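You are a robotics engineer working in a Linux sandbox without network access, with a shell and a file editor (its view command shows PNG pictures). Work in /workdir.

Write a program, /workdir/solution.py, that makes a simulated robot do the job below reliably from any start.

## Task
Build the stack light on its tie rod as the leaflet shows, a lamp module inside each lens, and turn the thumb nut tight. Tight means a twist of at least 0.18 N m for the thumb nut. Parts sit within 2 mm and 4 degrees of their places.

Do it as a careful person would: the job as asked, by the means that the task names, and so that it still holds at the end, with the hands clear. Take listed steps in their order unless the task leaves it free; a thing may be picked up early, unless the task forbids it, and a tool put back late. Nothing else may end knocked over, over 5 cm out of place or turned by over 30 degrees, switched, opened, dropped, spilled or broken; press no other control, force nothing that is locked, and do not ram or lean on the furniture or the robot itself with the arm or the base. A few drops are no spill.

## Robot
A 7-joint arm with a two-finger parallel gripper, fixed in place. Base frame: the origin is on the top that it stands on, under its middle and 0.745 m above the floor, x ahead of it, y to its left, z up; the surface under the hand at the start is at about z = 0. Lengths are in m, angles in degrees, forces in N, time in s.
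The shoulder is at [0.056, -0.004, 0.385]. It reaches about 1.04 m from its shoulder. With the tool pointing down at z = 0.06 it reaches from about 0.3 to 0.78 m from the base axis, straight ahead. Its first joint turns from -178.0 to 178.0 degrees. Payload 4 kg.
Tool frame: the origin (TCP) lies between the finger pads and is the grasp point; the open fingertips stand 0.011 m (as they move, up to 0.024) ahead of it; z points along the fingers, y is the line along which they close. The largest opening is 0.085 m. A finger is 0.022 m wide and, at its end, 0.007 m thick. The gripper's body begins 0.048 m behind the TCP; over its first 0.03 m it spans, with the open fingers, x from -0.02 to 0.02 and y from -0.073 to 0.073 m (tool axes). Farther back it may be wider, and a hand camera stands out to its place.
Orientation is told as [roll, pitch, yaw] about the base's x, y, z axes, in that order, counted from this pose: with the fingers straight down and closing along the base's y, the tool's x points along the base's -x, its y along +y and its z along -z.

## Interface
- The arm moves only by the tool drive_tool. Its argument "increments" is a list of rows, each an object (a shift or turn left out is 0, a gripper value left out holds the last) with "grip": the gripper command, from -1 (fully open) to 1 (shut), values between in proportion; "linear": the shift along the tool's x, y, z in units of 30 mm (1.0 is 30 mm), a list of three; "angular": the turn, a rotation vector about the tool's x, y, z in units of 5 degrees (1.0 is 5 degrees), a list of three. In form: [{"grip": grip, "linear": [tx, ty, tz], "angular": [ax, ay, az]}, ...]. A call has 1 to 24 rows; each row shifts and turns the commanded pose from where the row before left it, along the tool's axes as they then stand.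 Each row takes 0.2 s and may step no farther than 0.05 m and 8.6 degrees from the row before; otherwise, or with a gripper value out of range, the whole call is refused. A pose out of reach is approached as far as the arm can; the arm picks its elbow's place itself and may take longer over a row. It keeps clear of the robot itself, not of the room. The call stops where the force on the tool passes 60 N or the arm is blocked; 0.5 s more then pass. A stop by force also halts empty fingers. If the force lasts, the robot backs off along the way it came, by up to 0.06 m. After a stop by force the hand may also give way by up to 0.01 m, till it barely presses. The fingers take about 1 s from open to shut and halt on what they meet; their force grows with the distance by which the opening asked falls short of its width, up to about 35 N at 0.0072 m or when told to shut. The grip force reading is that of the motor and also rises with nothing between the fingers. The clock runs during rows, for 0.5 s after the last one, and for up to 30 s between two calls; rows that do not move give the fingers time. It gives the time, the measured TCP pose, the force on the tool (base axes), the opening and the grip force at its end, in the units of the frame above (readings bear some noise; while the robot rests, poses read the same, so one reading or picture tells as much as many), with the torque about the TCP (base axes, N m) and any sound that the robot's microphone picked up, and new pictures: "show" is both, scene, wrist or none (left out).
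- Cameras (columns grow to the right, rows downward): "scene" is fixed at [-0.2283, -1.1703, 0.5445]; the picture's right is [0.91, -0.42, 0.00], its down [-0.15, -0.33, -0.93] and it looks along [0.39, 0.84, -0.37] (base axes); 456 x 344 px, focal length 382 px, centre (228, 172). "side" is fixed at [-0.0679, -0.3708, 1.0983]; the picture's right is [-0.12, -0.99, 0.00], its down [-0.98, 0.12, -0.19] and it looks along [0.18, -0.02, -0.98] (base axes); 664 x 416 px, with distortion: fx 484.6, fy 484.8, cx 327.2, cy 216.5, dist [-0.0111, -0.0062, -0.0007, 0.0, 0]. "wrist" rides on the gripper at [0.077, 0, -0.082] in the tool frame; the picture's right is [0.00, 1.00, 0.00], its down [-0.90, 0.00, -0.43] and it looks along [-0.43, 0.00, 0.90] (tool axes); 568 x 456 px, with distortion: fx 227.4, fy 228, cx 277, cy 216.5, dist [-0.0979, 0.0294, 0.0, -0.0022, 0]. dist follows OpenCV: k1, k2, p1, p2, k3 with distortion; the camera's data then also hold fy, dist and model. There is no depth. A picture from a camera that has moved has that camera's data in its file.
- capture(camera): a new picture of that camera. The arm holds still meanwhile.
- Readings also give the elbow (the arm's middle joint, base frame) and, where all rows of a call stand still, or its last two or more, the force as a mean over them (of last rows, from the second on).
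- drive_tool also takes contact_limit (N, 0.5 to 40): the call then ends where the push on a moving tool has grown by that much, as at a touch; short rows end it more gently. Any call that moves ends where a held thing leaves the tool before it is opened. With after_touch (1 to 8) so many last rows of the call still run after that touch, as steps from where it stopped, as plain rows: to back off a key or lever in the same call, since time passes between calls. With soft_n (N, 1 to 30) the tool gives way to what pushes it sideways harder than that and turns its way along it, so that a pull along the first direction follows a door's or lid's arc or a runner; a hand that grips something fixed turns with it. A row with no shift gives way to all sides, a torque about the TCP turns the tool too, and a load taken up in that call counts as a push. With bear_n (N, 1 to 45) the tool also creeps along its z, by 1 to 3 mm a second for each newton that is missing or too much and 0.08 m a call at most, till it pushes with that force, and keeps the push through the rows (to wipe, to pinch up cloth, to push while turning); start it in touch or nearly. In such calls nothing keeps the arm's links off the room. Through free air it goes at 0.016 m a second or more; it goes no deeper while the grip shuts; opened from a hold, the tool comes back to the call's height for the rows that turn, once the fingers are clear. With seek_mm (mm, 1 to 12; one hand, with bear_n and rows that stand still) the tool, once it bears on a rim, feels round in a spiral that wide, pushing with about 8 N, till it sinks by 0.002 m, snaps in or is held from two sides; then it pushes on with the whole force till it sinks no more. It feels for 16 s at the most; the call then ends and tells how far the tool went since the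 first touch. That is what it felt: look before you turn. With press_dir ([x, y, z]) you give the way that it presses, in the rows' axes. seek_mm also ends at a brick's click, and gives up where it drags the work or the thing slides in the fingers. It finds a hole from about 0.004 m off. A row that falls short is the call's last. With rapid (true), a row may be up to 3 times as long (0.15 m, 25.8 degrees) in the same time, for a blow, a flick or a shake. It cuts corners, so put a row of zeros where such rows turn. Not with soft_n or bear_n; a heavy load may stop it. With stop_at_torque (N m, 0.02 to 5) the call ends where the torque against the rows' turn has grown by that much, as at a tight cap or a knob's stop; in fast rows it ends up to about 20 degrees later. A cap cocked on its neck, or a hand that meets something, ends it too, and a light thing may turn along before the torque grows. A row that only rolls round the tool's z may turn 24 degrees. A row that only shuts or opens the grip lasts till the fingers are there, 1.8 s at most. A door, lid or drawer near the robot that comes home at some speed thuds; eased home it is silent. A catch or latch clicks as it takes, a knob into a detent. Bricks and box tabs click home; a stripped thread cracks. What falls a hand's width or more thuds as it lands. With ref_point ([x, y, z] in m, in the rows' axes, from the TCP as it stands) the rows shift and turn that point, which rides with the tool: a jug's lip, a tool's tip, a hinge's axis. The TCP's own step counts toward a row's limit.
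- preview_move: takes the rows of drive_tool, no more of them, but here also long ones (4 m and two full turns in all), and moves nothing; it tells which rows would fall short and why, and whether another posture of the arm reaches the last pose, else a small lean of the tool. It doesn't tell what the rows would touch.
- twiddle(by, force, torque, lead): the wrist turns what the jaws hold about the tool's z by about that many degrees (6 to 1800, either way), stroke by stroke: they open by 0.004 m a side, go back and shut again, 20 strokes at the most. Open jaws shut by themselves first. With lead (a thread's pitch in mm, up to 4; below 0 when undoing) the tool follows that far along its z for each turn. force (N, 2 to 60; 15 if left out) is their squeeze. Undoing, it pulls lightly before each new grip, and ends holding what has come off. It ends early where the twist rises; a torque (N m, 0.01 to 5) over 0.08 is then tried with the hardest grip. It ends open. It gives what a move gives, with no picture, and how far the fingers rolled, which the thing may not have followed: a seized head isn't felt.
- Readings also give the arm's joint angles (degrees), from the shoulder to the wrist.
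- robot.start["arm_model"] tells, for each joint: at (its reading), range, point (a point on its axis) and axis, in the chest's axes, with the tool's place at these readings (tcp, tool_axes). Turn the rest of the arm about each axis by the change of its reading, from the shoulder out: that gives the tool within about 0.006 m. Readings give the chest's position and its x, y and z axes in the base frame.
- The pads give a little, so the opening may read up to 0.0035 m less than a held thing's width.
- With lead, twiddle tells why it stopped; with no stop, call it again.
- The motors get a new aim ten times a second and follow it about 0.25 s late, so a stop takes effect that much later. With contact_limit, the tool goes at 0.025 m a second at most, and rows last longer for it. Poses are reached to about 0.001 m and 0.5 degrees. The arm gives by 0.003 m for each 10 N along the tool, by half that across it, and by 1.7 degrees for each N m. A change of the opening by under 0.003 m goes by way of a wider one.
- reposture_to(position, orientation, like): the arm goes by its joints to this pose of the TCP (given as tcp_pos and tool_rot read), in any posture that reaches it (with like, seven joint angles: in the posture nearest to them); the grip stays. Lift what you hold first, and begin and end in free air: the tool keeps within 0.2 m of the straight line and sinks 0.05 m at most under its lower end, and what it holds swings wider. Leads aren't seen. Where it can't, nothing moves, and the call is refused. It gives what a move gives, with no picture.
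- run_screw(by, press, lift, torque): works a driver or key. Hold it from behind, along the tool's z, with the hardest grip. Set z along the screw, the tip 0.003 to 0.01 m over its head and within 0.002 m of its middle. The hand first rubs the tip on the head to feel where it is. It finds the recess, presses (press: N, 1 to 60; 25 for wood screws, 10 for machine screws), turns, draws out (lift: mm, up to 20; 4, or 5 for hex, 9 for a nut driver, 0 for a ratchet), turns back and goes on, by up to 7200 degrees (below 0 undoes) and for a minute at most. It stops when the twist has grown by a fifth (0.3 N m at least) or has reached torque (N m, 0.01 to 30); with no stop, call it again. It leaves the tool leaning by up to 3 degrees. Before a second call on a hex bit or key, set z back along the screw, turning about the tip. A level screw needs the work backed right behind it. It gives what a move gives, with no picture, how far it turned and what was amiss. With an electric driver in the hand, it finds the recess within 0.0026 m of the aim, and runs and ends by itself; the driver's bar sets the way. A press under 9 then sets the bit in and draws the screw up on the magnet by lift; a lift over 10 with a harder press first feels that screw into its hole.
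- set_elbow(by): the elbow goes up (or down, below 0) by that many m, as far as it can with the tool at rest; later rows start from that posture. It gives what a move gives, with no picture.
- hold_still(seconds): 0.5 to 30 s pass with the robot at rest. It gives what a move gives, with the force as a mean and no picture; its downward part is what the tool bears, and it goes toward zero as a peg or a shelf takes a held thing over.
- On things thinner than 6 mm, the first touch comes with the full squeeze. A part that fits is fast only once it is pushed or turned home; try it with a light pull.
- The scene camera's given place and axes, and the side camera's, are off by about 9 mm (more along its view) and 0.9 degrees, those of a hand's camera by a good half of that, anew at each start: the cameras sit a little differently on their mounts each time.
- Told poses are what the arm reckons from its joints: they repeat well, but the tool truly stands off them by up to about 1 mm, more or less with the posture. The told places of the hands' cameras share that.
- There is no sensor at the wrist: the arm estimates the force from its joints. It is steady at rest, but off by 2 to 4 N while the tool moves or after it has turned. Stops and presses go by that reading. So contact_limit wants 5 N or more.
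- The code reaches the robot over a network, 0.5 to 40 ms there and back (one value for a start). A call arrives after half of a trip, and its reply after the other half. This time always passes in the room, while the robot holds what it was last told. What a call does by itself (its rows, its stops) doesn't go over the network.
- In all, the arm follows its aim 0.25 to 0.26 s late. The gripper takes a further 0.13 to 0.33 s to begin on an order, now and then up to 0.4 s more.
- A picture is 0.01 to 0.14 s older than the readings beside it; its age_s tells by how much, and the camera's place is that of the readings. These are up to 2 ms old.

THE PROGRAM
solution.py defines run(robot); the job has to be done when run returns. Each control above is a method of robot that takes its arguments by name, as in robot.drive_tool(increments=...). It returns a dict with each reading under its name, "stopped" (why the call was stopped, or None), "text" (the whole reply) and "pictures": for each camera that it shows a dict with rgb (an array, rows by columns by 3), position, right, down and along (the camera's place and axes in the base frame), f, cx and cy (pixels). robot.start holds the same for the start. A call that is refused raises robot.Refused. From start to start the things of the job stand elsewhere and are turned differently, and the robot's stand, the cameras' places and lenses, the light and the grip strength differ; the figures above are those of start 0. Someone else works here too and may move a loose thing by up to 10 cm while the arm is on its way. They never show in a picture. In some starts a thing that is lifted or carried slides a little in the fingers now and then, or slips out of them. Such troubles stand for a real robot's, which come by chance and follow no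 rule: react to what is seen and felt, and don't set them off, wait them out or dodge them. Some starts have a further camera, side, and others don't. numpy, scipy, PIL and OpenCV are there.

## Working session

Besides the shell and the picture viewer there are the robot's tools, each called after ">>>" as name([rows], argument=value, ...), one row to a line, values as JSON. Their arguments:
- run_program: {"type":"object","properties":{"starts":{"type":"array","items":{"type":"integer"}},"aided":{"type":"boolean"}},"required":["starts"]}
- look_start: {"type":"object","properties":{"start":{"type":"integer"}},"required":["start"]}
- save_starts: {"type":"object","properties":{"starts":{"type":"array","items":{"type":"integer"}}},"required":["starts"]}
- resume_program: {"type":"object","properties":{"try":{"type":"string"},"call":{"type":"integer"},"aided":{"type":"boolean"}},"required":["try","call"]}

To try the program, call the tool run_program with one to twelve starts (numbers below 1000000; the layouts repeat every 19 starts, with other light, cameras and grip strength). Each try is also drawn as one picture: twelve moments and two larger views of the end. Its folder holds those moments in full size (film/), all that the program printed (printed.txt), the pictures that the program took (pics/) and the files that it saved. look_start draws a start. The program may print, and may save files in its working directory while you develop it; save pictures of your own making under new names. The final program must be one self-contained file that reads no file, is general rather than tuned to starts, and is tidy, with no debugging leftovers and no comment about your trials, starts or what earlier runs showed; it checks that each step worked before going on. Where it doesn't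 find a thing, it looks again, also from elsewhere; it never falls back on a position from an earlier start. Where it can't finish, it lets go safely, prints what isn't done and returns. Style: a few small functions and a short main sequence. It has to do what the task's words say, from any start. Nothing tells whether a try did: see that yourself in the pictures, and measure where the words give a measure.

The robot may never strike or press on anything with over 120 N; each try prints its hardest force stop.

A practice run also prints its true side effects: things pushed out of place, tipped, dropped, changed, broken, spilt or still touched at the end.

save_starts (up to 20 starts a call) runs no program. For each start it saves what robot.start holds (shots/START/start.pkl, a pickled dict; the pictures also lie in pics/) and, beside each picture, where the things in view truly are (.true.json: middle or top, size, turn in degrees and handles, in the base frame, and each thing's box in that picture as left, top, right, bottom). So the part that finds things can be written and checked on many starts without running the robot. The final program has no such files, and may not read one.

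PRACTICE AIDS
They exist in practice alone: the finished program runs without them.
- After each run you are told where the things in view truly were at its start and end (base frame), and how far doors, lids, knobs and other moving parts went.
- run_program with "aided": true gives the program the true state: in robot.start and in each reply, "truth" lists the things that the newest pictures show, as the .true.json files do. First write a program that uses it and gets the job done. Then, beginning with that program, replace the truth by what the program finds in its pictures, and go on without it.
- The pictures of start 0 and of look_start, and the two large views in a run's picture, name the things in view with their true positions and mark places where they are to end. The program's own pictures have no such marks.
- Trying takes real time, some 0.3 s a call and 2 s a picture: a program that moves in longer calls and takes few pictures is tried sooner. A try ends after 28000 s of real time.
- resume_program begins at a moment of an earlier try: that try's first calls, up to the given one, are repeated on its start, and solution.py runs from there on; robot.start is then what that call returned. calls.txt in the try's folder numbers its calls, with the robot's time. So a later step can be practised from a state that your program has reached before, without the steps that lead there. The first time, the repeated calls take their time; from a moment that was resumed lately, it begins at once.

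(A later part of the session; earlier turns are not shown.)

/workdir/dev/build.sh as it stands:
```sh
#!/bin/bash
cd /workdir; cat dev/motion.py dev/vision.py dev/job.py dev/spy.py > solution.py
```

```bash
cd /workdir; cat dev/job.py; cat dev/spy.py; cat dev/sum.py; cat dev/lib.py; cat dev/last.sh; cat dev/mont.py
```

```text
CELL = 0.004
GRID = np.dstack(np.mgrid[-0.5:1.1:CELL, -1.1:1.1:CELL, 0:1])
LEVELS = np.array([0, 0.01, 0.023, 0.036, 0.055, 0.08, 0.11, 0.15, 0.2, 0.25, 0.3])
STAND = (abs(GRID[..., :2] - [-0.011, 0.045]) < [0.137, 0.172]).all(axis=2)
AMPLE = 0.012
PLAY = 0.014
ROD_TIP = 0.234
STACK = [(kind, seat + 0.04 * tier) for tier, lens in enumerate(LENSES)
         for kind, seat in [(LAMP, 0.065), (lens, 0.06), (SPACER if tier < 3 else COVER, 0.087)]]


class Bench:
    """What the hand camera has shown: the rod, the loose parts, and how high anything else may stand."""

    def __init__(self, robot):
        self.robot, self.mount, self.rod, self.parts, self.tried = robot, np.zeros(6), None, [], []
        self.heights = np.where(near(GRID, SHOULDER, 0.38), 0.11, 1.0)

    def view(self):
        return View(self.robot.capture(camera="wrist")["pictures"]["wrist"], self.mount)

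    def forget(self, spot):
        self.parts = [part for part in self.parts if not near(part[1], spot)]

    def learn(self, view):
        bare, plate = ndimage.binary_erosion(view.masks["bench"]), near(GRID, self.rod, 0.068)
        for level in LEVELS:
            seen = view.sample(bare, view.project(GRID + level * UP)) > 0.99
            self.heights[seen & (self.heights > level)] = level
        for kind in KINDS[1:]:
            for spot in view.find(kind):
                if near(spot, self.rod, 0.6) and not near(spot, self.rod, 0.05):
                    self.forget(spot)
                    self.parts.append((kind, spot))
                    self.heights[near(GRID, spot, kind.radius + np.where(plate, 0.004, 0.014))] = 0
        self.heights[plate & (self.heights > 0)] = LEVELS[1]

    def room(self, target):
        """For each level and cell, the distance to the nearest thing that stands higher, the target aside."""
        heights = np.maximum(self.heights, 0.11 * STAND)
        for radius, height, spot in [(k.radius, k.height, s) for k, s in self.parts] + [(BASE.radius, ROD_TIP, self.rod)]:
            if target is None or not near(spot, target):
                heights = np.maximum(heights, height * near(GRID, spot, radius + CELL / 2))
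        return CELL * np.array([cv2.distanceTransform(np.uint8(heights <= level), cv2.DIST_L2, 5) for level in LEVELS])


def hand_points(width):
    """Points that fill the hand and wrist at this opening, in the tool's axes."""
    boxes = [(-0.011, 0.011, width / 2 + 0.008, 0.006, 0.022), (-0.011, 0.011, width / 2 + 0.015, -0.024, 0.006),
             (-0.014, 0.014, width / 2 + 0.034, -0.048, -0.024),
             (-0.02, 0.02, 0.073, -0.1, -0.048), (-0.056, 0.097, 0.02, -0.12, -0.08),
             (-0.048, 0.08, 0.05, -0.25, -0.1), (-0.07, 0.07, 0.08, -0.38, -0.25)]
    return np.vstack([np.stack(np.meshgrid(*(np.linspace(a, b, int((b - a) / 0.012) + 2) for a, b in
                                             [(x0, x1), (-y, y), (z0, z1)])), axis=-1).reshape(-1, 3)
                      for x0, x1, y, z0, z1 in boxes])


def above(pos):
    return np.r_[pos[:2], TRAVEL_Z]


def hold_point(kind, axes):
    """From the middle of a held part's underside to the TCP. The pads' lowest point is on the part's axis."""
    corner = -0.011 if axes[2, 0] > 0.1 else 0
    return 0.0025 * UP - axes @ [corner, 0, fingertip(2 * kind.radius)]


def approach(arm, bench, kind, spot, lean):
    """The best attitude for holding a part at this spot: its merit, the room around the hand, and the axes."""
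    room, hand, options = bench.room(spot), hand_points(2 * kind.radius + PLAY), [(-np.inf, 0, None)]
    for heading in np.radians(np.arange(0, 360, 5)):
        axes = attitude(heading, lean)
        pos = spot + hold_point(kind, axes)
        if all(in_reach(p, axes) for p in np.linspace(pos, above(pos), 3)):
            points = pos + hand @ axes.T
            cells = np.clip(np.round((points - GRID[0, 0])[:, :2] / CELL).astype(int), 0, np.array(GRID.shape[:2]) - 1)
            gaps = np.minimum(room[np.searchsorted(LEVELS[1:], points[:, 2]), cells[:, 0], cells[:, 1]], AMPLE)
            detour = abs(to_polar(pos, axes)[3] - to_polar(arm.pos, arm.axes)[3] * (lean > 0))
            ease = min(abs(posture(pos, axes)[5]), 35) / 35
            repeats = sum(near(spot, s) and axes[:, 1] @ a[:, 1] > 0.95 for s, a in bench.tried)
            merit = gaps.min() - 0.001 * (gaps == 0).sum() - 0.002 * detour + 0.004 * (ease - repeats)
            options.append((merit, gaps.min(), axes))
    return max(options, key=lambda option: option[0])


def look_around(arm, bench, centre):
    """Yields views from a ring of places over the bench."""
    for angle, swing in [(45, 1), (None, 1.2), (135, 1), (180, 1), (-135, -1), (-45, -1), (None, -1.2)]:
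        spot = centre if angle is None else centre + 0.17 * attitude(arm.free_bearing + np.radians(angle), 0)[:, 0]
        poses = [(above(spot), attitude(heading, LEAN)) for heading in np.radians(np.arange(0, 360, 10))]
        poses = [pose for pose in poses if in_reach(*pose)]
        if poses and arm.travel(*min(poses, key=lambda pose: abs(to_polar(*pose)[3] - swing))):
            yield bench.view()


def find_base(arm, bench):
    """Looks down from high up, turning farther and farther, until the base shows."""
    views = []
    for bearing in np.clip(arm.free_bearing + np.radians([0, 30, 60, -30, -60, -100, 100]), -2.3, 1.7):
        pose = from_polar(bearing, 0.33, 0.38, 0, 0)
        if not arm.reposture(*pose):
            arm.sweep(to_polar(*pose))
        views.append(bench.view())
        for bench.rod in views[-1].find(BASE):
            arm.free_bearing = np.arctan2(*(bench.rod - SHOULDER)[1::-1])
            return views
    raise Setback("the base with the tie rod is nowhere to be seen")


def measure_rod(bench, view):
    spot, agreement = view.fit(BASE, bench.rod)
    print('rod', np.round(spot * 1000, 1), agreement, view.bloat)  #DEV
    if agreement > 0.35:
        bench.rod = spot


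def survey(arm, bench):
    """Maps the bench, calibrates the camera and gives the attitude in which parts go onto the rod."""
    views = find_base(arm, bench)
    views += look_around(arm, bench, bench.rod)
    calibrate(views, bench.mount)
    bench.rod = np.median([spot for view in views for spot in view.find(BASE)], axis=0)
    print('rod', np.round(bench.rod * 1000, 1))  #DEV
    for view in views:
        bench.learn(view)
    axes = approach(arm, bench, SPACER, bench.rod + BASE.height * UP, LEAN)[2]
    pos = bench.rod + hold_point(SPACER, axes)
    arm.travel(above(pos), axes)
    for height in (0.18, 0.11):
        arm.feel(pos + height * UP, 0.02)
        views.append(bench.view())
    calibrate(views, bench.mount)
    for view in views[-2:]:
        measure_rod(bench, view)
    return axes


def locate(arm, bench, kind, lean):
    """The spot of the handiest part of this kind, the room around the hand there, and the hand's axes."""
    views = look_around(arm, bench, bench.rod)
    while not any(k is kind for k, _ in bench.parts):
        arm.grip(WIDE)
        view = next(views, None)
        if view is None:
            raise Setback(f"no {kind.name} is to be seen")
        bench.learn(view)
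    options = [(*approach(arm, bench, kind, spot, lean), spot) for k, spot in bench.parts if k is kind]
    return max(options, key=lambda option: option[0])[1:]


def go_over(arm, pos, axes):
    if not arm.travel(above(pos), axes):
        raise Setback("the arm was held up on its way")


def pick(arm, bench, kind, lean):
    """Takes a part off the bench; gives the middle of its underside in the tool's axes."""
    for _ in range(4):
        gap, axes, spot = locate(arm, bench, kind, lean)
        print('plan', kind.name, np.round(spot * 1000, 1), gap)  #DEV
        if axes is None:
            raise Setback(f"the {kind.name} is out of reach")
        hold = hold_point(kind, axes)
        if near(arm.pos, spot + hold, 0.01) and np.allclose(axes, arm.axes, atol=0.02):
            break
        go_over(arm, spot + hold, axes)
        view = bench.view()
        if view.confirm(kind, spot) is None:
            bench.forget(spot)
        bench.learn(view)
    else:
        raise Setback(f"the {kind.name} does not stay in one place")
    bench.tried.append((spot, axes))
    arm.grip(2 * kind.radius + PLAY)
    arm.line(spot + hold + 0.055 * UP)
    view = bench.view()
    print('close', kind.name, np.round(view.fit(kind, spot)[0] * 1000, 1), view.fit(kind, spot)[1].round(2), view.bloat.round(2))  #DEV
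    bench.forget(spot)
    spot = view.confirm(kind, spot)
    if spot is None:
        raise Setback(f"the {kind.name} is not where it was")
    arm.line(spot + hold + 0.045 * UP)
    arm.feel(spot + hold, 0.005)
    if arm.pos[2] > hold[2] + 0.005:
        raise Setback(f"the hand met something beside the {kind.name}")
    arm.grip(2 * kind.radius - SQUEEZE)
    if not arm.holds(kind):
        raise Setback(f"the fingers missed the {kind.name}")
    return axes.T @ (spot - arm.true_pos) * [1, 0, 1]


def set_down(arm, bench, kind, grasp):
    """Stands the held part on a free patch of the bench."""
    reach = np.linalg.norm((GRID - SHOULDER)[..., :2], axis=2)
    merit = np.minimum(bench.room(None)[0], 0.1) - 0.1 * np.linalg.norm((GRID - arm.pos)[..., :2], axis=2)
    spot = GRID.reshape(-1, 3)[(merit - (abs(reach - 0.5) > 0.12)).argmax()]
    axes = approach(arm, bench, kind, spot, LEAN * (arm.axes[2, 0] > 0.1))[2]
    print('set down', kind.name, spot)  #DEV
    go_over(arm, spot - axes @ grasp, axes)
    arm.line(spot - axes @ grasp + 0.05 * UP)
    arm.feel(spot - axes @ grasp, 0.005)
    arm.grip(2 * kind.radius + PLAY)
    bench.parts.append((kind, spot))


def check_held(arm, bench, kind, grasp):
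    view = bench.view()  #DEV
    nominal = arm.true_pos + arm.true_axes @ grasp  #DEV
    spot, agreement = view.fit(kind, nominal)  #DEV
    A = attitude(to_polar(arm.pos, arm.axes)[[0, 3]].sum(), 0).T * [[1], [-1], [-1]]  #DEV
    print('held', kind.name, np.round(A @ (spot - nominal) * 1000, 1), round(agreement, 2), round(view.bloat, 2), 'TRUE', [(np.round(A @ (t['centre'] - nominal - kind.middle) * 1000).tolist(), t['tilt']) for t in arm.robot.truth or [] if t['name'] == kind.name and np.linalg.norm(t['centre'] - nominal) < 0.03])  #DEV
    if not arm.holds(kind):
        raise Setback(f"the {kind.name} slipped out of the fingers")


def slide_on(arm, bench, kind, grasp, axes, seat):
    """Lowers the held part over the rod until it rests; gives the height of its underside."""
    pos = bench.rod - axes @ grasp
    go_over(arm, pos, axes)
    arm.line(pos + (ROD_TIP + 0.012) * UP, 0.02)
    check_held(arm, bench, kind, grasp)
    if arm.feel(pos + (seat + 0.01) * UP, 0.01):
        arm.feel(pos + (seat - 0.004) * UP)
    print('SEAT', kind.name, round((arm.true_pos[2] - pos[2] - seat) * 1000, 1), arm.opening)  #DEV
    if not arm.holds(kind) or abs(arm.true_pos[2] - pos[2] - seat) > 0.002:  #DEV
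        check_held(arm, bench, kind, grasp)  #DEV
    if arm.true_pos[2] - pos[2] > seat + 0.003:
        raise Setback(f"the {kind.name} does not go down to its seat")


def stack(arm, bench, kind, seat):
    slide_on(arm, bench, kind, pick(arm, bench, kind, LEAN), bench.rod_axes, seat)
    arm.grip(2 * kind.radius + PLAY)
    arm.line(arm.pos - 0.04 * arm.axes[:, 2])


def screw_on(arm, bench, kind, seat):
    if locate(arm, bench, kind, 0)[0] < 0.006:
        set_down(arm, bench, kind, pick(arm, bench, kind, LEAN))
    grasp = pick(arm, bench, kind, 0)
    slide_on(arm, bench, kind, grasp, attitude(arm.free_bearing, 0), seat + 0.006)
    for _ in range(6):
        arm.note(arm.robot.twiddle(by=1800, force=15, torque=0.25, lead=1.0))
        print('twiddle', arm.reply['stopped'], round(((arm.pos + arm.axes @ grasp)[2] - seat) * 1000, 1))  #DEV
        if arm.reply["stopped"]:
            break
    bench.view()  #DEV
    arm.grip(0)
    arm.follow([(arm.pos, arm.axes @ Rotation.from_euler("z", a, degrees=True).as_matrix()) for a in range(4, 94, 4)])
    arm.grip(2 * kind.radius + PLAY)
    bench.view()  #DEV


def run(robot):
    arm, bench = Arm(robot), Bench(robot)
    bench.rod_axes = survey(arm, bench)
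    for kind, seat in STACK + [(NUT, 0.223)]:
        for _ in range(3):
            try:
                (screw_on if kind is NUT else stack)(arm, bench, kind, seat)
                break
            except Setback as setback:
                print('SETBACK', setback)
                arm.rise()
                if arm.holds(kind):
                    set_down(arm, bench, kind, -arm.axes.T @ hold_point(kind, arm.axes))
                    arm.rise()
                arm.grip(WIDE)
                bench.learn(bench.view())
        else:
            break
    arm.rise()


import pickle as _pickle, sys as _sys
class Spy:
    """dev only: logs each call, keeps pictures"""
    def __init__(s, robot):
        s.r = robot; s.start = robot.start; s.Refused = robot.Refused; s.shots = []; s.last = robot.start; s.truth = robot.start.get('truth'); s.n = 0
    def __getattr__(s, name):
        def call(**kw):
            f = _sys._getframe(1); names = []
            while f and f.f_code.co_name not in ('run', '_run'): names.append(f.f_code.co_name); f = f.f_back
            who = '/'.join(n for n in names[::-1] if n not in ('follow', '<lambda>', '<listcomp>', '<genexpr>'))
            try: r = getattr(s.r, name)(**kw)
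            except s.Refused as e: print('#', who, name, 'REFUSED', e); raise
            s.n += 1
            if r.get('truth'): s.truth = r['truth']
            if 'tcp_pos' in r:
                s.last = r
                extra = {k: str(v)[:260] for k, v in r.items() if k not in ('t','tcp_pos','tool_rot','contact_force','mean force','torque','opening','gripper_force','joint angles','stopped','text','truth','pictures','elbow','chest position','chest axes',"joints allow a turn about the tool's z of") and 'as much as was asked' not in str(v)}
                print(f"#{s.n} {who} t{r['t']} p{np.round(np.array(r['tcp_pos'])*1000,1).tolist()} F{r['contact_force']} o{r['opening']*1000:.1f} g{r['gripper_force']:.0f} q{np.round(r['joint angles']).astype(int).tolist()}".replace(', ', ' '), 'STOP' if r['stopped'] else '', extra or '', f"T{r['torque']}" if name == 'twiddle' or 'stop_at_torque' in kw else '')
            for c, p in (r.get('pictures') or {}).items():
                p = dict(p, tag=f"{s.n} {who}", n=s.n, truth=r.get('truth'), tcp_pos=s.last['tcp_pos'], tool_rot=s.last['tool_rot'], opening=s.last['opening']); s.shots.append(p)
                print(f"#{s.n} {who} PIC {len(s.shots)-1}", [(t['name'], t['centre'], t['tilt']) for t in r.get('truth') or [] if 'leaf' not in t['name'] and (t['tilt'] > 2 or np.linalg.norm(np.subtract(t['centre'], s.last['tcp_pos'])) < 0.035)] or '')
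            return r
        return call
_run = run
def run(robot):
    s = Spy(robot)
    try: _run(s)
    except Exception:
        import traceback; print('CRASH', traceback.format_exc())
    finally:
        _pickle.dump(s.shots, open('shots.pkl', 'wb')); print(' ' * 2600)
import sys,glob,re,numpy as np
for run in sorted(glob.glob(f'runs/{sys.argv[1]}*'),key=lambda r:int(r.split('start')[1])):
    L=open(run+'/printed.txt').read().split('\n'); print('==',run)
    q=np.array([m.group(1).split() for l in L if (m:=re.search(r' q\[([^\]]*)\]',l))],int); 
    print('  max|q|',abs(q).max(0),'seats',[l.split()[-2] for l in L if l.startswith('SEAT')],'gaps',sorted(round(float(l.split()[-1])*1000) for l in L if l.startswith('plan'))[:4],'refused',sum('REFUSED' in l for l in L))
    n=''
    for l in L:
        if m:=re.match(r'#(\d+)',l): n=m.group(1)
        bad=False
        if l.startswith('held'):
            m=re.search(r'TRUE \[\(\[([^\]]*)\], (\d+)',l); bad=m and (abs(np.array(m.group(1).split(','),float)).max()>1.5 or int(m.group(2))>1)
        if bad or re.match('SETBACK|CRASH|set down|twiddle|Not done|\w*Error|NOTE',l) or 'out of reach' in l or 'sound' in l or 'heard' in l: print('  ',n,l[:int(sys.argv[2]) if len(sys.argv)>2 else 230])
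import pickle,glob,time,sys,types,re
exec(open('dev/motion.py').read()+open('dev/vision.py').read()+open('dev/job.py').read())
np.set_printoptions(precision=2,suppress=True,linewidth=170)
def load(run):
    run=glob.glob(f'runs/{run}')[0]
    S=pickle.load(open(run+'/shots.pkl','rb')); m=re.findall(r'mount \[([^\]]*)\]',open(run+'/printed.txt').read())
    return S,np.array(m[-1].split(),float)/1000 if m else np.zeros(6)
def crop(v,pts,centre,half=40,z=6,dots=()):
    c=v.project(centre).round().astype(int); im=np.pad(v.picture['rgb'],((half,half),(half,half),(0,0)))[c[1]:c[1]+2*half,c[0]:c[0]+2*half]
    im=cv2.resize(im,None,fx=z,fy=z,interpolation=cv2.INTER_CUBIC)
    for P,col in ((v.project(pts) if len(pts) else [],(255,0,255)),(dots,(0,255,0))):
        for q in P: cv2.circle(im,tuple(((q-c+half+.5)*z).astype(int).tolist()),1,col,-1)
    return im
def save(ims,cols,name='pics/a.png'):
    ims=list(ims)
    while len(ims)%cols: ims.append(ims[0]*0)
    cv2.imwrite(name,np.vstack([np.hstack(ims[r:r+cols]) for r in range(0,len(ims),cols)])[...,::-1])
#!/bin/bash
grep -v "^ *$" $(ls -d /workdir/runs/* | tail -1)/printed.txt | cut -c1-${1:-200}
import sys,pickle,cv2,numpy as np
# mont.py run out cols scale idx...
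run,out,cols,sc=sys.argv[1],sys.argv[2],int(sys.argv[3]),float(sys.argv[4])
S=pickle.load(open(f'{run}/shots.pkl','rb'))
idx=[int(a) for a in sys.argv[5:]] or range(len(S))
ims=[]
for i in idx:
    im=cv2.resize(S[i]['rgb'],None,fx=abs(sc),fy=abs(sc),interpolation=cv2.INTER_CUBIC if abs(sc)>1 else cv2.INTER_AREA)
    if sc<0: im=im[::-1,::-1].copy()
    cv2.putText(im,f"{i} {S[i].get('tag','')}",(5,18),0,0.6,(255,255,0),2); ims.append(im)
while len(ims)%cols: ims.append(ims[0]*0)
cv2.imwrite(out,np.vstack([np.hstack(ims[r:r+cols]) for r in range(0,len(ims),cols)])[...,::-1])
```

```bash
cd /workdir; sed -i 's/^PLAY = 0.014$/PLAY = 0.014\nSQUEEZE = 0.008/' dev/job.py; cat > dev/undef.py <<'E'
import ast,builtins,sys,symtable
src=open('solution.py').read(); top=symtable.symtable(src,'s','exec')
defined={s.get_name() for s in top.get_symbols() if s.is_assigned() or s.is_imported() or s.is_namespace()}|set(dir(builtins))
used=set()
def walk(t):
    for s in t.get_symbols():
        if s.is_global() and s.is_referenced():
            used.add(s.get_name())
            if s.get_name() not in defined: print('UNDEFINED',t.get_name(),s.get_name())
    for c in t.get_children(): walk(c)
walk(top)
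print('unused',{s.get_name() for s in top.get_symbols()}-used-{'run'})
E
echo 'python3 dev/undef.py' >> dev/build.sh; dev/build.sh; nproc; free -g
```

```text
unused set()
2
               total        used        free      shared  buff/cache   available
Mem:               3           0           3           0           0           3
Swap:              0           0           0
```

>>> run_program(starts=[1,2,3,4,5,6,7,8], aided=true)

```text
start 1: the program ran to its end; ended at 758 s after 483 calls; force stops 0; side effects: none; picture: runs/025_start1/film.png
truly, at the start (base frame, m): lamp module middle [0.247, 0.779, 0.011], turned -110.0 degrees; white lens middle [0.032, 0.407, 0.016], turned -135.0 degrees; tier spacer middle [0.228, 0.639, 0.009], turned -134.0 degrees; lamp module middle [0.387, 0.518, 0.011], turned -142.0 degrees; green lens middle [0.363, 0.307, 0.016], turned 64.0 degrees; tier spacer middle [0.249, 0.344, 0.009], turned -109.0 degrees; lamp module middle [0.243, 0.549, 0.011], turned -150.0 degrees; yellow lens middle [0.11, 0.481, 0.016], turned -77.0 degrees; tier spacer middle [0.205, 0.174, 0.009], turned 153.0 degrees; lamp module middle [0.34, 0.384, 0.011], turned -132.0 degrees; red lens middle [0.138, 0.318, 0.016], turned 46.0 degrees; top cover middle [0.402, 0.631, 0.009], turned -99.0 degrees; thumb nut middle [0.408, 0.195, 0.007], turned -147.0 degrees
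truly, at the end (base frame, m): lamp module middle [0.246, 0.466, 0.076], turned -110.0 degrees; white lens middle [0.246, 0.465, 0.076], turned -10.0 degrees; tier spacer middle [0.246, 0.465, 0.096], turned -145.0 degrees; lamp module middle [0.246, 0.466, 0.155], turned -91.0 degrees; green lens middle [0.246, 0.466, 0.116], turned 84.0 degrees; tier spacer middle [0.246, 0.466, 0.136], turned -74.0 degrees; lamp module middle [0.104, 0.463, 0.011], turned -2.0 degrees; yellow lens middle [0.246, 0.465, 0.156], turned -170.0 degrees; tier spacer middle [0.246, 0.465, 0.176], turned 5.0 degrees; lamp module middle [0.245, 0.465, 0.116], turned -137.0 degrees; red lens middle [0.138, 0.318, 0.016], turned 46.0 degrees; top cover middle [0.402, 0.631, 0.009], turned -99.0 degrees; thumb nut middle [0.408, 0.195, 0.007], turned -147.0 degrees

start 2: the program ran to its end; ended at 842 s after 421 calls; force stops 0; side effects: none; picture: runs/025_start2/film.png
truly, at the start (base frame, m): lamp module middle [0.13, -0.597, 0.011], turned -32.0 degrees; white lens middle [0.188, -0.823, 0.016], turned 70.0 degrees; tier spacer middle [0.424, -0.379, 0.009], turned -111.0 degrees; lamp module middle [0.284, -0.654, 0.011], turned -34.0 degrees; green lens middle [0.271, -0.553, 0.016], turned -141.0 degrees; tier spacer middle [0.352, -0.611, 0.009], turned 87.0 degrees; lamp module middle [0.218, -0.336, 0.011], turned -170.0 degrees; yellow lens middle [0.097, -0.496, 0.016], turned -153.0 degrees; tier spacer middle [0.194, -0.636, 0.009], turned 98.0 degrees; lamp module middle [0.265, -0.362, 0.011], turned 9.0 degrees; red lens middle [0.372, -0.46, 0.016], turned 45.0 degrees; top cover middle [0.12, -0.394, 0.009], turned -100.0 degrees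; thumb nut middle [0.355, -0.378, 0.007], turned 135.0 degrees
truly, at the end (base frame, m): lamp module middle [0.247, -0.485, 0.195], turned -47.0 degrees; white lens middle [0.246, -0.485, 0.076], turned 80.0 degrees; tier spacer middle [0.246, -0.486, 0.096], turned 177.0 degrees; lamp module middle [0.247, -0.485, 0.155], turned -109.0 degrees; green lens middle [0.246, -0.486, 0.116], turned 75.0 degrees; tier spacer middle [0.246, -0.486, 0.136], turned 72.0 degrees; lamp module middle [0.247, -0.485, 0.076], turned -165.0 degrees; yellow lens middle [0.246, -0.486, 0.156], turned -139.0 degrees; tier spacer middle [0.246, -0.486, 0.175], turned 55.0 degrees; lamp module middle [0.247, -0.485, 0.116], turned 3.0 degrees; red lens middle [0.246, -0.485, 0.195], turned 32.0 degrees; top cover middle [0.247, -0.486, 0.215], turned -84.0 degrees; thumb nut middle [0.246, -0.485, 0.23], turned 7.0 degrees; stack light leaflet middle [0.574, -0.48, 0.133], turned -89.0 degrees

start 3: the program ran to its end; ended at 822 s after 409 calls; force stops 0; side effects: none; picture: runs/025_start3/film.png
truly, at the start (base frame, m): lamp module middle [-0.004, -0.411, 0.011], turned 94.0 degrees; white lens middle [0.268, -0.342, 0.016], turned -35.0 degrees; tier spacer middle [0.093, -0.322, 0.009], turned 25.0 degrees; lamp module middle [0.185, -0.365, 0.011], turned -4.0 degrees; green lens middle [0.193, -0.51, 0.016], turned -111.0 degrees; tier spacer middle [-0.112, -0.577, 0.009], turned 6.0 degrees; lamp module middle [0.123, -0.39, 0.011], turned 24.0 degrees; yellow lens middle [0.028, -0.568, 0.016], turned -72.0 degrees; tier spacer middle [0.142, -0.641, 0.009], turned -165.0 degrees; lamp module middle [0.059, -0.391, 0.011], turned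 168.0 degrees; red lens middle [-0.125, -0.659, 0.016], turned -40.0 degrees; top cover middle [-0.061, -0.456, 0.009], turned -6.0 degrees; thumb nut middle [0.069, -0.771, 0.007], turned -36.0 degrees
truly, at the end (base frame, m): lamp module middle [0.095, -0.485, 0.076], turned 109.0 degrees; white lens middle [0.096, -0.485, 0.076], turned -152.0 degrees; tier spacer middle [0.095, -0.485, 0.096], turned 40.0 degrees; lamp module middle [0.096, -0.484, 0.155], turned -9.0 degrees; green lens middle [0.095, -0.485, 0.116], turned -137.0 degrees; tier spacer middle [0.095, -0.485, 0.136], turned 1.0 degrees; lamp module middle [0.095, -0.485, 0.116], turned 29.0 degrees; yellow lens middle [0.095, -0.484, 0.155], turned -149.0 degrees; tier spacer middle [0.096, -0.484, 0.175], turned -50.0 degrees; lamp module middle [0.095, -0.484, 0.195], turned -179.0 degrees; red lens middle [0.096, -0.485, 0.195], turned 1.0 degrees; top cover middle [0.096, -0.484, 0.215], turned 8.0 degrees; thumb nut middle [0.096, -0.485, 0.23], turned -170.0 degrees; stack light leaflet middle [0.415, -0.485, 0.133], turned -90.0 degrees

start 4: the program ran to its end; ended at 864 s after 417 calls; force stops 0; side effects: none; picture: runs/025_start4/film.png
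truly, at the start (base frame, m): lamp module middle [0.311, 0.608, 0.011], turned -104.0 degrees; white lens middle [0.282, 0.214, 0.016], turned 19.0 degrees; tier spacer middle [0.268, 0.508, 0.009], turned -125.0 degrees; lamp module middle [0.326, 0.352, 0.011], turned -75.0 degrees; green lens middle [0.357, 0.033, 0.016], turned -84.0 degrees; tier spacer middle [0.177, 0.106, 0.009], turned 117.0 degrees; lamp module middle [0.33, 0.677, 0.011], turned 12.0 degrees; yellow lens middle [0.079, 0.518, 0.016], turned -159.0 degrees; tier spacer middle [0.36, 0.27, 0.009], turned 93.0 degrees; lamp module middle [0.395, 0.501, 0.011], turned 149.0 degrees; red lens middle [0.172, 0.452, 0.016], turned 175.0 degrees; top cover middle [0.195, 0.263, 0.009], turned 24.0 degrees; thumb nut middle [0.379, 0.394, 0.007], turned 143.0 degrees
truly, at the end (base frame, m): lamp module middle [0.246, 0.365, 0.076], turned -94.0 degrees; white lens middle [0.246, 0.365, 0.076], turned 33.0 degrees; tier spacer middle [0.247, 0.365, 0.096], turned -115.0 degrees; lamp module middle [0.246, 0.364, 0.195], turned 179.0 degrees; green lens middle [0.247, 0.364, 0.116], turned 1.0 degrees; tier spacer middle [0.246, 0.365, 0.175], turned -49.0 degrees; lamp module middle [0.246, 0.365, 0.155], turned 5.0 degrees; yellow lens middle [0.246, 0.365, 0.155], turned 83.0 degrees; tier spacer middle [0.246, 0.365, 0.136], turned 172.0 degrees; lamp module middle [0.246, 0.365, 0.116], turned 174.0 degrees; red lens middle [0.246, 0.364, 0.195], turned -152.0 degrees; top cover middle [0.246, 0.364, 0.214], turned 51.0 degrees; thumb nut middle [0.246, 0.365, 0.23], turned -69.0 degrees; stack light leaflet middle [0.576, 0.37, 0.133], turned -90.0 degrees

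start 5: the program ran to its end; ended at 830 s after 404 calls; force stops 0; side effects: none; picture: runs/025_start5/film.png
truly, at the start (base frame, m): lamp module middle [0.349, -0.553, 0.011], turned -102.0 degrees; white lens middle [0.195, -0.596, 0.016], turned 49.0 degrees; tier spacer middle [0.39, -0.397, 0.009], turned -69.0 degrees; lamp module middle [0.279, -0.561, 0.011], turned -74.0 degrees; green lens middle [0.408, -0.62, 0.016], turned -95.0 degrees; tier spacer middle [0.183, -0.424, 0.009], turned 95.0 degrees; lamp module middle [0.206, -0.241, 0.011], turned -126.0 degrees; yellow lens middle [0.08, -0.644, 0.016], turned 134.0 degrees; tier spacer middle [0.293, -0.653, 0.009], turned -179.0 degrees; lamp module middle [0.221, -0.346, 0.011], turned 154.0 degrees; red lens middle [0.199, -0.807, 0.016], turned 7.0 degrees; top cover middle [0.31, -0.369, 0.009], turned -117.0 degrees; thumb nut middle [0.064, -0.448, 0.007], turned 174.0 degrees
truly, at the end (base frame, m): lamp module middle [0.247, -0.485, 0.076], turned -117.0 degrees; white lens middle [0.247, -0.485, 0.076], turned -10.0 degrees; tier spacer middle [0.247, -0.485, 0.096], turned -84.0 degrees; lamp module middle [0.246, -0.486, 0.195], turned 140.0 degrees; green lens middle [0.247, -0.485, 0.116], turned 160.0 degrees; tier spacer middle [0.246, -0.486, 0.175], turned 15.0 degrees; lamp module middle [0.246, -0.486, 0.155], turned -113.0 degrees; yellow lens middle [0.246, -0.486, 0.155], turned -170.0 degrees; tier spacer middle [0.247, -0.486, 0.136], turned 104.0 degrees; lamp module middle [0.247, -0.485, 0.116], turned 159.0 degrees; red lens middle [0.246, -0.486, 0.195], turned 15.0 degrees; top cover middle [0.247, -0.486, 0.214], turned -139.0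 degrees; thumb nut middle [0.246, -0.485, 0.23], turned 13.0 degrees; stack light leaflet middle [0.577, -0.547, 0.133], turned -92.0 degrees

start 6: the program ran to its end; ended at 790 s after 387 calls; force stops 0; side effects: none; picture: runs/025_start6/film.png
truly, at the start (base frame, m): lamp module middle [0.398, -0.112, 0.011], turned 149.0 degrees; white lens middle [0.327, -0.281, 0.016], turned -108.0 degrees; tier spacer middle [0.391, 0.116, 0.009], turned 170.0 degrees; lamp module middle [0.408, -0.019, 0.011], turned -130.0 degrees; green lens middle [0.779, -0.271, 0.016], turned 96.0 degrees; tier spacer middle [0.361, -0.2, 0.009], turned -52.0 degrees; lamp module middle [0.336, -0.028, 0.011], turned -124.0 degrees; yellow lens middle [0.568, -0.337, 0.016], turned 85.0 degrees; tier spacer middle [0.63, -0.259, 0.009], turned -37.0 degrees; lamp module middle [0.558, 0.061, 0.011], turned -117.0 degrees; red lens middle [0.601, -0.025, 0.016], turned -147.0 degrees; top cover middle [0.305, -0.118, 0.009], turned -129.0 degrees; thumb nut middle [0.479, -0.264, 0.007], turned 119.0 degrees; stack light leaflet middle [0.713, 0.092, 0.133], turned -45.0 degrees
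truly, at the end (base frame, m): lamp module middle [0.482, -0.133, 0.076], turned 159.0 degrees; white lens middle [0.482, -0.133, 0.076], turned -73.0 degrees; tier spacer middle [0.482, -0.134, 0.136], turned 150.0 degrees; lamp module middle [0.482, -0.134, 0.116], turned -130.0 degrees; green lens middle [0.482, -0.134, 0.116], turned 36.0 degrees; tier spacer middle [0.482, -0.134, 0.096], turned -27.0 degrees; lamp module middle [0.482, -0.134, 0.155], turned -114.0 degrees; yellow lens middle [0.482, -0.134, 0.156], turned 55.0 degrees; tier spacer middle [0.482, -0.134, 0.175], turned -100.0 degrees; lamp module middle [0.482, -0.134, 0.195], turned 151.0 degrees; red lens middle [0.482, -0.134, 0.195], turned 165.0 degrees; top cover middle [0.482, -0.134, 0.215], turned -98.0 degrees; thumb nut middle [0.482, -0.134, 0.23], turned 15.0 degrees; stack light leaflet middle [0.713, 0.092, 0.133], turned -45.0 degrees

start 7: the program ran to its end; ended at 552 s after 347 calls; force stops 0; side effects: none; picture: runs/025_start7/film.png
truly, at the start (base frame, m): lamp module middle [0.206, 0.302, 0.011], turned -63.0 degrees; white lens middle [0.395, 0.554, 0.016], turned 122.0 degrees; tier spacer middle [0.054, 0.375, 0.009], turned -36.0 degrees; lamp module middle [0.411, 0.21, 0.011], turned -21.0 degrees; green lens middle [0.448, 0.658, 0.016], turned -164.0 degrees; tier spacer middle [0.173, 0.377, 0.009], turned -30.0 degrees; lamp module middle [0.112, 0.244, 0.011], turned -26.0 degrees; yellow lens middle [0.367, 0.328, 0.016], turned 8.0 degrees; tier spacer middle [0.554, 0.538, 0.009], turned -97.0 degrees; lamp module middle [0.275, 0.563, 0.011], turned -73.0 degrees; red lens middle [0.346, 0.625, 0.016], turned 24.0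 degrees; top cover middle [0.192, 0.554, 0.009], turned -112.0 degrees; thumb nut middle [0.475, 0.517, 0.007], turned 166.0 degrees
truly, at the end (base frame, m): lamp module middle [0.274, 0.411, 0.155], turned 143.0 degrees; white lens middle [0.275, 0.411, 0.076], turned 52.0 degrees; tier spacer middle [0.275, 0.411, 0.136], turned -156.0 degrees; lamp module middle [0.275, 0.412, 0.076], turned 14.0 degrees; green lens middle [0.275, 0.411, 0.116], turned 126.0 degrees; tier spacer middle [0.274, 0.411, 0.176], turned -130.0 degrees; lamp module middle [0.112, 0.244, 0.011], turned -26.0 degrees; yellow lens middle [0.274, 0.411, 0.156], turned -57.0 degrees; tier spacer middle [0.275, 0.411, 0.096], turned -68.0 degrees; lamp module middle [0.275, 0.412, 0.116], turned -98.0 degrees; red lens middle [0.346, 0.625, 0.016], turned 24.0 degrees; top cover middle [0.192, 0.554, 0.009], turned -112.0 degrees; thumb nut middle [0.475, 0.517, 0.007], turned 166.0 degrees; stack light leaflet middle [0.039, 0.61, 0.133], turned 46.0 degrees

start 8: the program ran to its end; ended at 1021 s after 519 calls; force stops 0; side effects: none; picture: runs/025_start8/film.png
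truly, at the start (base frame, m): lamp module middle [0.418, 0.262, 0.011], turned 42.0 degrees; white lens middle [0.459, -0.043, 0.016], turned 109.0 degrees; tier spacer middle [0.454, 0.145, 0.009], turned -5.0 degrees; lamp module middle [0.044, 0.381, 0.011], turned -82.0 degrees; green lens middle [0.633, 0.295, 0.016], turned 89.0 degrees; tier spacer middle [0.641, 0.192, 0.009], turned 9.0 degrees; lamp module middle [0.331, 0.386, 0.011], turned -85.0 degrees; yellow lens middle [0.304, 0.059, 0.016], turned 139.0 degrees; tier spacer middle [0.553, 0.264, 0.009], turned -72.0 degrees; lamp module middle [0.154, 0.242, 0.011], turned -147.0 degrees; red lens middle [0.52, 0.352, 0.016], turned 35.0 degrees; top cover middle [0.142, 0.347, 0.009], turned -148.0 degrees; thumb nut middle [0.336, 0.3, 0.007], turned -173.0 degrees
truly, at the end (base frame, m): lamp module middle [0.334, 0.196, 0.155], turned -99.0 degrees; white lens middle [0.335, 0.195, 0.076], turned 178.0 degrees; tier spacer middle [0.335, 0.196, 0.175], turned -164.0 degrees; lamp module middle [0.335, 0.196, 0.195], turned 83.0 degrees; green lens middle [0.335, 0.196, 0.116], turned 74.0 degrees; tier spacer middle [0.335, 0.196, 0.096], turned -35.0 degrees; lamp module middle [0.334, 0.196, 0.116], turned 124.0 degrees; yellow lens middle [0.334, 0.196, 0.155], turned -104.0 degrees; tier spacer middle [0.334, 0.196, 0.136], turned -144.0 degrees; lamp module middle [0.335, 0.195, 0.076], turned -102.0 degrees; red lens middle [0.335, 0.196, 0.195], turned -62.0 degrees; top cover middle [0.334, 0.196, 0.214], turned 9.0 degrees; thumb nut middle [0.335, 0.196, 0.23], turned 8.0 degrees; stack light leaflet middle [0.353, 0.526, 0.133], turned -1.0 degrees
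```

```bash
cd /workdir; python3 dev/sum.py 025 200
```

```text
== runs/025_start1
  max|q| [102  91  47 137 156  94  93] seats ['0.1', '4.3', '4.5', '-0.1', '1.2', '-0.2', '0.2', '0.2', '-1.3', '0.1', '63.1', '1.6', '44.2', '44.7', '44.6'] gaps [6, 9, 11, 12] refused 1
   99 SETBACK the white lens does not go down to its seat
   100 set down white lens [0.112 0.604 0.   ]
   141 SETBACK the white lens does not go down to its seat
   142 set down white lens [0.112 0.604 0.   ]
   165 held white lens [-0.5  0.2  0. ] 0.38 0.12 TRUE [([-2.0, -1.0, -0.0], 0)]
   222 held green lens [-0.2  0.3  0. ] 0.49 -0.28 TRUE [([-2.0, -1.0, 0.0], 0)]
   336 held tier spacer [1.6 0.3 0. ] 0.47 -0.88 TRUE [([-0.0, -0.0, -0.0], 2)]
   336 SETBACK the tier spacer does not go down to its seat
   337 set down tier spacer [0.1   0.464 0.   ]
   389 SETBACK the lamp module does not go down to its seat
   390 set down lamp module [0.1   0.464 0.   ]
   428 SETBACK the lamp module does not go down to its seat
   429 set down lamp module [0.1   0.464 0.   ]
   467 SETBACK the lamp module does not go down to its seat
   468 set down lamp module [0.104 0.464 0.   ]
== runs/025_start2
  max|q| [110  91  64 138 136 109 166] seats ['-0.1', '-0.2', '-0.3', '-0.1', '0.5', '0.2', '84.3', '-0.5', '-0.7', '0.5', '43.8', '44.3', '-0.4', '-0.5', '-0.7', '0.5'] gaps [0, 0, 9, 9] refused 0
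   162 held green lens [ 1.8 -0.   0. ] 0.49 -0.77 TRUE [([2.0, -0.0, -0.0], 2)]
   214 SETBACK the lamp module does not go down to its seat
   215 set down lamp module [ 0.248 -0.34   0.   ]
   305 SETBACK the lamp module does not go down to its seat
   306 set down lamp module [ 0.248 -0.34   0.   ]
   327 held lamp module [1.1 0.2 0. ] 0.29 -0.49 TRUE [([-0.0, 0.0, 0.0], 2)]
   327 SETBACK the lamp module does not go down to its seat
   328 set down lamp module [ 0.248 -0.34   0.   ]
   413 twiddle None 4.3
   414 twiddle None 3.7
   415 twiddle it turns too hard, or the strokes slip, at about 0.19 N m 2.2
== runs/025_start3
  max|q| [131  79  72 136 132  83 171] seats ['0.0', '-0.1', '0.7', '0.0', '0.0', '0.0', '-0.4', '-0.2', '0.9', '-0.4', '-0.9', '0.0', '0.5'] gaps [8, 9, 9, 9] refused 0
   260 #260 stack/slide_on/go_over/travel/rise/line t417.5 p[134.1 -636.0 300.2] F[-0.4 0.1 0.8] o39.3 g0 q[-102 41 3 90 112 -52 -65]  {'heard': 'thud'} 
   261 SETBACK the arm was held up on its way
   285 held tier spacer [-0.5 -1.1  0. ] 0.43 -0.57 TRUE [([0.0, -0.0, -0.0], 179)]
   356 set down thumb nut [ 0.004 -0.616  0.   ]
   358 #358 screw_on/set_down/go_over/travel/sweep t557.4 p[67.2 -691.9 300.3] F[-0.1 -0.9 0.3] o16.0 g0 q[-75 37 6 98 -91 -20 68] STOP {'heard': 'thud', 'stopped in row 8': 'the held thing left the tool; th
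   358 SETBACK the arm was held up on its way
   369 set down thumb nut [ 0.004 -0.616  0.   ]
   377 #377 screw_on/set_down/line t586.4 p[2.8 -605.6 97.2] F[-1.0 -0.3 -0.2] o16.0 g0 q[-97 58 12 117 32 -49 -15] STOP {'heard': 'thud', 'stopped in row 7': 'the held thing left the tool; the commanded pos
   398 held thumb nut [ 1.  -1.2  0. ] 0.31 0.14 TRUE [([2.0, 1.0, -0.0], 1)]
   401 twiddle None 3.2
   402 twiddle None 2.1
   403 twiddle it turns too hard, or the strokes slip, at about 0.22 N m -1.2
== runs/025_start4
  max|q| [110  92  76 137 162 110 175] seats ['0.0', '0.1', '2.3', '0.3', '-0.1', '0.0', '-0.4', '2.9', '64.0', '-0.3', '44.9', '-0.4', '-0.5', '0.3', '0.4'] gaps [8, 8, 8, 8] refused 3
   261 held tier spacer [ 2.4 -0.6  0. ] 0.51 -0.53 TRUE [([2.0, -0.0, -0.0], 1)]
   261 SETBACK the tier spacer does not go down to its seat
   262 set down tier spacer [0.292 0.508 0.   ]
   318 SETBACK the lamp module does not go down to its seat
   319 set down lamp module [0.288 0.508 0.   ]
   406 twiddle None 4.7
   407 twiddle None 2.4
   408 twiddle the twist at the wrist rose to the torque asked for -0.3
== runs/025_start5
  max|q| [109  89  63 137 138 104 166] seats ['163.8', '-0.3', '2.9', '0.1', '-0.1', '-0.1', '1.2', '-0.2', '-0.2', '-0.4', '-0.5', '-0.6', '1.3', '0.5'] gaps [8, 8, 12, 12] refused 0
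   62 SETBACK the lamp module does not go down to its seat
   63 set down lamp module [ 0.384 -0.512  0.   ]
   396 twiddle None 4.0
   397 twiddle None 2.4
   398 twiddle the twist at the wrist rose to the torque asked for 1.6
== runs/025_start6
  max|q| [ 72  74  62 138 134  83 175] seats ['0.2', '0.0', '-0.2', '0.0', '0.0', '0.3', '-0.3', '-0.4', '-0.6', '44.2', '-0.8', '-0.7', '-0.7', '0.6'] gaps [12, 12, 12, 12] refused 0
   285 SETBACK the lamp module does not go down to its seat
   286 set down lamp module [0.456 0.024 0.   ]
   379 twiddle None 3.7
   380 twiddle None 2.1
   381 twiddle it turns too hard, or the strokes slip, at about 0.20 N m 0.0
== runs/025_start7
  max|q| [ 90  81  38 137 157  88  86] seats ['-0.2', '-0.2', '-0.3', '0.1', '-0.5', '-0.5', '-0.4', '-0.3', '-0.3'] gaps [0, 0, 0, 0] refused 11
   311 #311 stack/pick/line t526.5 p[121.4 246.7 120.4] F[6.0 2.1 -2.8] o41.1 g0 q[45 56 -2 110 154 -62 -9]  {'out of reach, approached as far as the arm can': "row 6 (row 6: the arm would meet the robot's b
   313 #313 stack/pick/line t527.4 p[121.3 246.7 120.0] F[6.1 2.4 -3.0] o41.1 g0 q[45 55 -2 110 154 -62 -9]  {'out of reach, approached as far as the arm can': "row 1 (row 1: the arm would meet the robot's b
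   314 #314 stack/pick/feel/line t528.1 p[121.4 246.8 120.1] F[-0.1 -0.2 0.0] o41.1 g0 q[45 55 -2 110 154 -62 -9]  {'out of reach, approached as far as the arm can': "row 1 (row 1: the arm would meet the rob
   314 SETBACK the hand met something beside the lamp module
   319 #319 stack/pick/line t535.1 p[121.0 246.3 120.5] F[-1.3 -0.3 -0.1] o41.1 g0 q[46 55 -1 111 154 -62 -9]  {'out of reach, approached as far as the arm can': "row 6 (row 6: the arm would meet the robot's
   321 #321 stack/pick/line t536.0 p[120.9 246.2 120.4] F[-0.5 0.0 -0.3] o41.1 g0 q[46 55 -1 111 154 -62 -9]  {'out of reach, approached as far as the arm can': "row 1 (row 1: the arm would meet the robot's 
   322 #322 stack/pick/feel/line t536.8 p[120.9 246.3 120.4] F[-0.1 0.2 0.1] o41.1 g0 q[46 55 -1 111 154 -62 -9]  {'out of reach, approached as far as the arm can': "row 1 (row 1: the arm would meet the robo
   322 SETBACK the hand met something beside the lamp module
   330 #330 stack/pick/line t546.9 p[121.3 242.1 124.5] F[0.7 1.3 0.4] o41.1 g0 q[35 54 -2 120 143 -54 -7]  {'out of reach, approached as far as the arm can': "row 6 (row 6: the arm would meet the robot's bo
   332 #332 stack/pick/line t547.8 p[121.6 242.5 123.6] F[0.1 0.9 0.5] o41.1 g0 q[35 54 -2 120 143 -54 -6]  {'out of reach, approached as far as the arm can': "row 1 (row 1: the arm would meet the robot's bo
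   333 #333 stack/pick/feel/line t548.6 p[121.6 242.5 123.7] F[0.0 0.0 -0.3] o41.1 g0 q[35 54 -2 120 143 -54 -6]  {'out of reach, approached as far as the arm can': "row 1 (row 1: the arm would meet the robo
   333 SETBACK the hand met something beside the lamp module
== runs/025_start8
  max|q| [ 95  75 100 138 173  98 176] seats ['-0.1', '-0.2', '1.0', '0.1', '0.1', '0.1', '-0.4', '-0.5', '62.6', '-0.3', '-0.5', '-0.4', '-0.3', '0.2'] gaps [0, 0, 0, 0] refused 15
   119 held tier spacer [ 0.7 -0.4  0. ] 0.37 -0.53 TRUE [([2.0, -0.0, 0.0], 0)]
   316 SETBACK the tier spacer does not go down to its seat
   317 set down tier spacer [0.48 0.2  0.  ]
   495 twiddle None 3.2
   496 twiddle None 0.8
   497 twiddle None -0.5
   498 twiddle the twist at the wrist rose to the torque asked for -0.9/workdir/dev/sum.py:12: SyntaxWarning: invalid escape sequence '\w'
  if bad or re.match('SETBACK|CRASH|set down|twiddle|Not done|\w*Error|NOTE',l) or 'out of reach' in l or 'sound' in l or 'heard' in l: print('  ',n,l[:int(sys.argv[2]) if len(sys.argv)>2 else 230])
```

```bash
cd /workdir; sed -i "s/re.match('SETBACK/re.match(r'SETBACK/" dev/sum.py; for s in 1 2 3 4 5 6 7 8; do echo == $s; grep -E "^(rod|mount)" runs/025_start$s/printed.txt | tr '\n' ';'; echo; done; sed -n '/^#372 /,/^#390 /p' runs/025_start1/printed.txt | cut -c1-330
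```

```text
== 1
mount [-3.9 -2.2 -2.1 -4.3  2.4 -8.2] 62 0.2170659231501837;rod [247.2 466.1  -0. ];mount [-4.  -2.2 -2.2 -4.3  2.6 -8.2] 72 0.2265534106827144;rod [247.5 465.9  -0. ] 0.92455038372277 -0.32023157086705284;rod [247.3 466.1  -0. ] 0.9101003247324503 -0.33994657695835495;
== 2
mount [ 4.7 -0.3  1.3  1.6  1.  -5.1] 58 0.2603278608426518;rod [ 245.6 -485.3   -0. ];mount [ 5.  -0.4  1.3  1.4  0.5 -5. ] 73 0.2800400434254252;rod [ 245.9 -485.2   -0. ] 0.945853588612052 -0.2619352290522423;rod [ 246.3 -485.6   -0. ] 0.8966532315179684 -0.347444682856847;
== 3
mount [  4.1   1.8  -7.   -1.5 -21.5   1.4] 68 0.6805996007645809;rod [  95.5 -484.1   -0. ];mount [  3.8   2.1  -6.8  -0.6 -20.7   1.2] 79 0.6724246126050687;rod [  95.8 -483.7   -0. ] 0.9140259566487554 -0.3234159210851377;rod [  95.4 -483.9   -0. ] 0.8583594391239173 -0.19173377494043242;
== 4
mount [  2.3  -3.2  12.3   2.7 -18.3   7.8] 67 0.2777204006460532;rod [246.7 364.6  -0. ];mount [  2.1  -2.9  12.3   3.2 -17.9   7.6] 80 0.28033188722126345;rod [246.4 364.6  -0. ] 0.881245855034544 -0.2483249130979228;rod [246.6 364.2  -0. ] 0.8688080617705056 -0.2745047707379733;
== 5
mount [ 0.5 -1.2  0.4 -9.3 -4.9  9.3] 67 0.23193359380916517;rod [ 246.4 -485.9   -0. ];mount [ 0.6 -1.2  0.4 -9.3 -5.1  9.4] 80 0.22661502510844256;rod [ 246.7 -485.8   -0. ] 0.8957504702903448 -0.30059788421067823;rod [ 246.5 -485.6   -0. ] 0.8712044825775087 -0.2937144033069535;
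== 6
mount [-0.8 -4.5  2.2 10.3 -4.1 -7.8] 78 0.31488614661068226;rod [ 482.2 -134.1   -0. ];mount [-1.3 -4.7  2.3  9.8 -3.5 -8.2] 90 0.36265253561530014;rod [ 481.7 -134.1   -0. ] 0.8980860749672739 -0.2148566483996602;rod [ 481.6 -133.7   -0. ] 0.8986937611317775 -0.2591612238760817;
== 7
mount [ 2.8  0.7  7.9 -8.4  6.6  0.4] 72 0.2905891274521677;rod [274.4 411.3  -0. ];mount [ 2.7  0.5  8.  -8.8  6.8  0.4] 84 0.2560283333369884;rod [274.2 411.2  -0. ] 0.9047657185064454 -0.2435407186659743;rod [274.2 411.2  -0. ] 0.9120039802455352 -0.23601858965580194;
== 8
mount [ 0.9 -0.8 -9.4  0.4 -7.5  3.9] 55 0.1734537028974803;rod [334.2 195.9  -0. ];mount [ 1.4 -0.6 -9.4  0.9 -8.5  4.1] 66 0.25032180367486057;rod [334.6 196.   -0. ] 0.9217952938605453 -0.34795455141145853;rod [334.6 195.8  -0. ] 0.8632703611151055 -0.28706759238022467;
#372 stack/line t599.0 p[209.0 452.2 218.6] F[0.5 0.3 -1.0] o60.7 g0 q[100 39 -1 120 -98 -51 27]   
plan lamp module [244.6 549.1   0. ] 0.012
#373 stack/pick/go_over/travel/rise/line t600.2 p[209.7 452.5 300.3] F[0.1 0.3 -1.7] o60.7 g0 q[96 28 -7 117 -108 -57 43]   
#374 stack/pick/go_over/travel/sweep t603.3 p[234.6 552.8 299.4] F[0.5 0.5 -0.9] o60.7 g0 q[93 56 -4 57 -133 -94 56]   
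#375 stack/pick/go_over/travel/sweep/reposture t604.1 p[234.4 553.0 299.9] F[0.8 0.2 -0.8] o60.7 g0 q[93 56 -4 57 -133 -93 56]   
#376 stack/pick/view PIC 51 
plan lamp module [244.3 549.1   0. ] 0.012
#377 stack/pick/grip t606.0 p[234.4 553.0 299.8] F[0.8 -0.1 -0.8] o40.9 g0 q[93 56 -4 57 -133 -93 56]   
#378 stack/pick/line t607.9 p[234.2 553.2 80.3] F[1.1 0.1 -1.1] o40.9 g0 q[93 75 -2 58 -132 -79 42]   
#379 stack/pick/view PIC 52 
close lamp module [244.5 548.9   0. ] 0.88 0.48
#380 stack/pick/line t608.8 p[234.3 552.8 70.5] F[0.7 0.0 -1.4] o40.9 g0 q[93 76 -2 57 -132 -79 42]   
#381 stack/pick/feel/line t611.1 p[234.5 552.5 26.1] F[-0.7 0.6 0.2] o40.9 g0 q[93 81 -3 54 -132 -77 40]   
#382 stack/pick/grip t613.0 p[234.5 552.4 26.0] F[-0.6 0.5 0.3] o26.4 g23 q[93 81 -3 54 -132 -77 40]   
#383 stack/slide_on/go_over/travel/rise/line t615.1 p[234.4 552.2 300.0] F[0.3 0.0 0.3] o26.4 g23 q[93 56 -4 58 -134 -93 56]   
#384 stack/slide_on/go_over/travel/sweep t618.0 p[236.8 462.4 300.2] F[1.1 0.5 -0.3] o26.4 g23 q[92 29 -7 116 -106 -55 45]   
#385 stack/slide_on/go_over/travel/sweep/reposture t619.0 p[237.5 462.6 300.1] F[0.7 0.6 -0.4] o26.4 g22 q[95 29 -2 116 -107 -52 46]   
#386 stack/slide_on/line t619.9 p[237.0 463.0 271.6] F[-0.3 0.3 -0.6] o26.4 g22 q[96 32 -2 117 -103 -51 40]   
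#387 stack/slide_on/check_held/view PIC 53 [('lamp module', [0.246, 0.466, 0.256], 0)]
held lamp module [1.8 0.1 0. ] 0.31 -0.94 TRUE [([-1.0, -0.0, -0.0], 0)]
#388 stack/slide_on/feel/line t621.7 p[237.2 462.4 255.2] F[-0.5 -0.1 0.8] o26.4 g23 q[96 34 -1 118 -101 -50 37] STOP  
SEAT lamp module 44.2 0.0264
#389 stack/slide_on/check_held/view PIC 54 [('lamp module', [0.247, 0.466, 0.24], 0)]
held lamp module [ 1.5 -0.   0. ] 0.3 -0.59 TRUE [([-0.0, 0.0, 0.0], 0)]
SETBACK the lamp module does not go down to its seat
#390 rise/line t622.7 p[237.4 462.6 300.4] F[0.5 -0.8 0.2] o26.4 g23 q[95 29 -3 116 -107 -53 46]   
```

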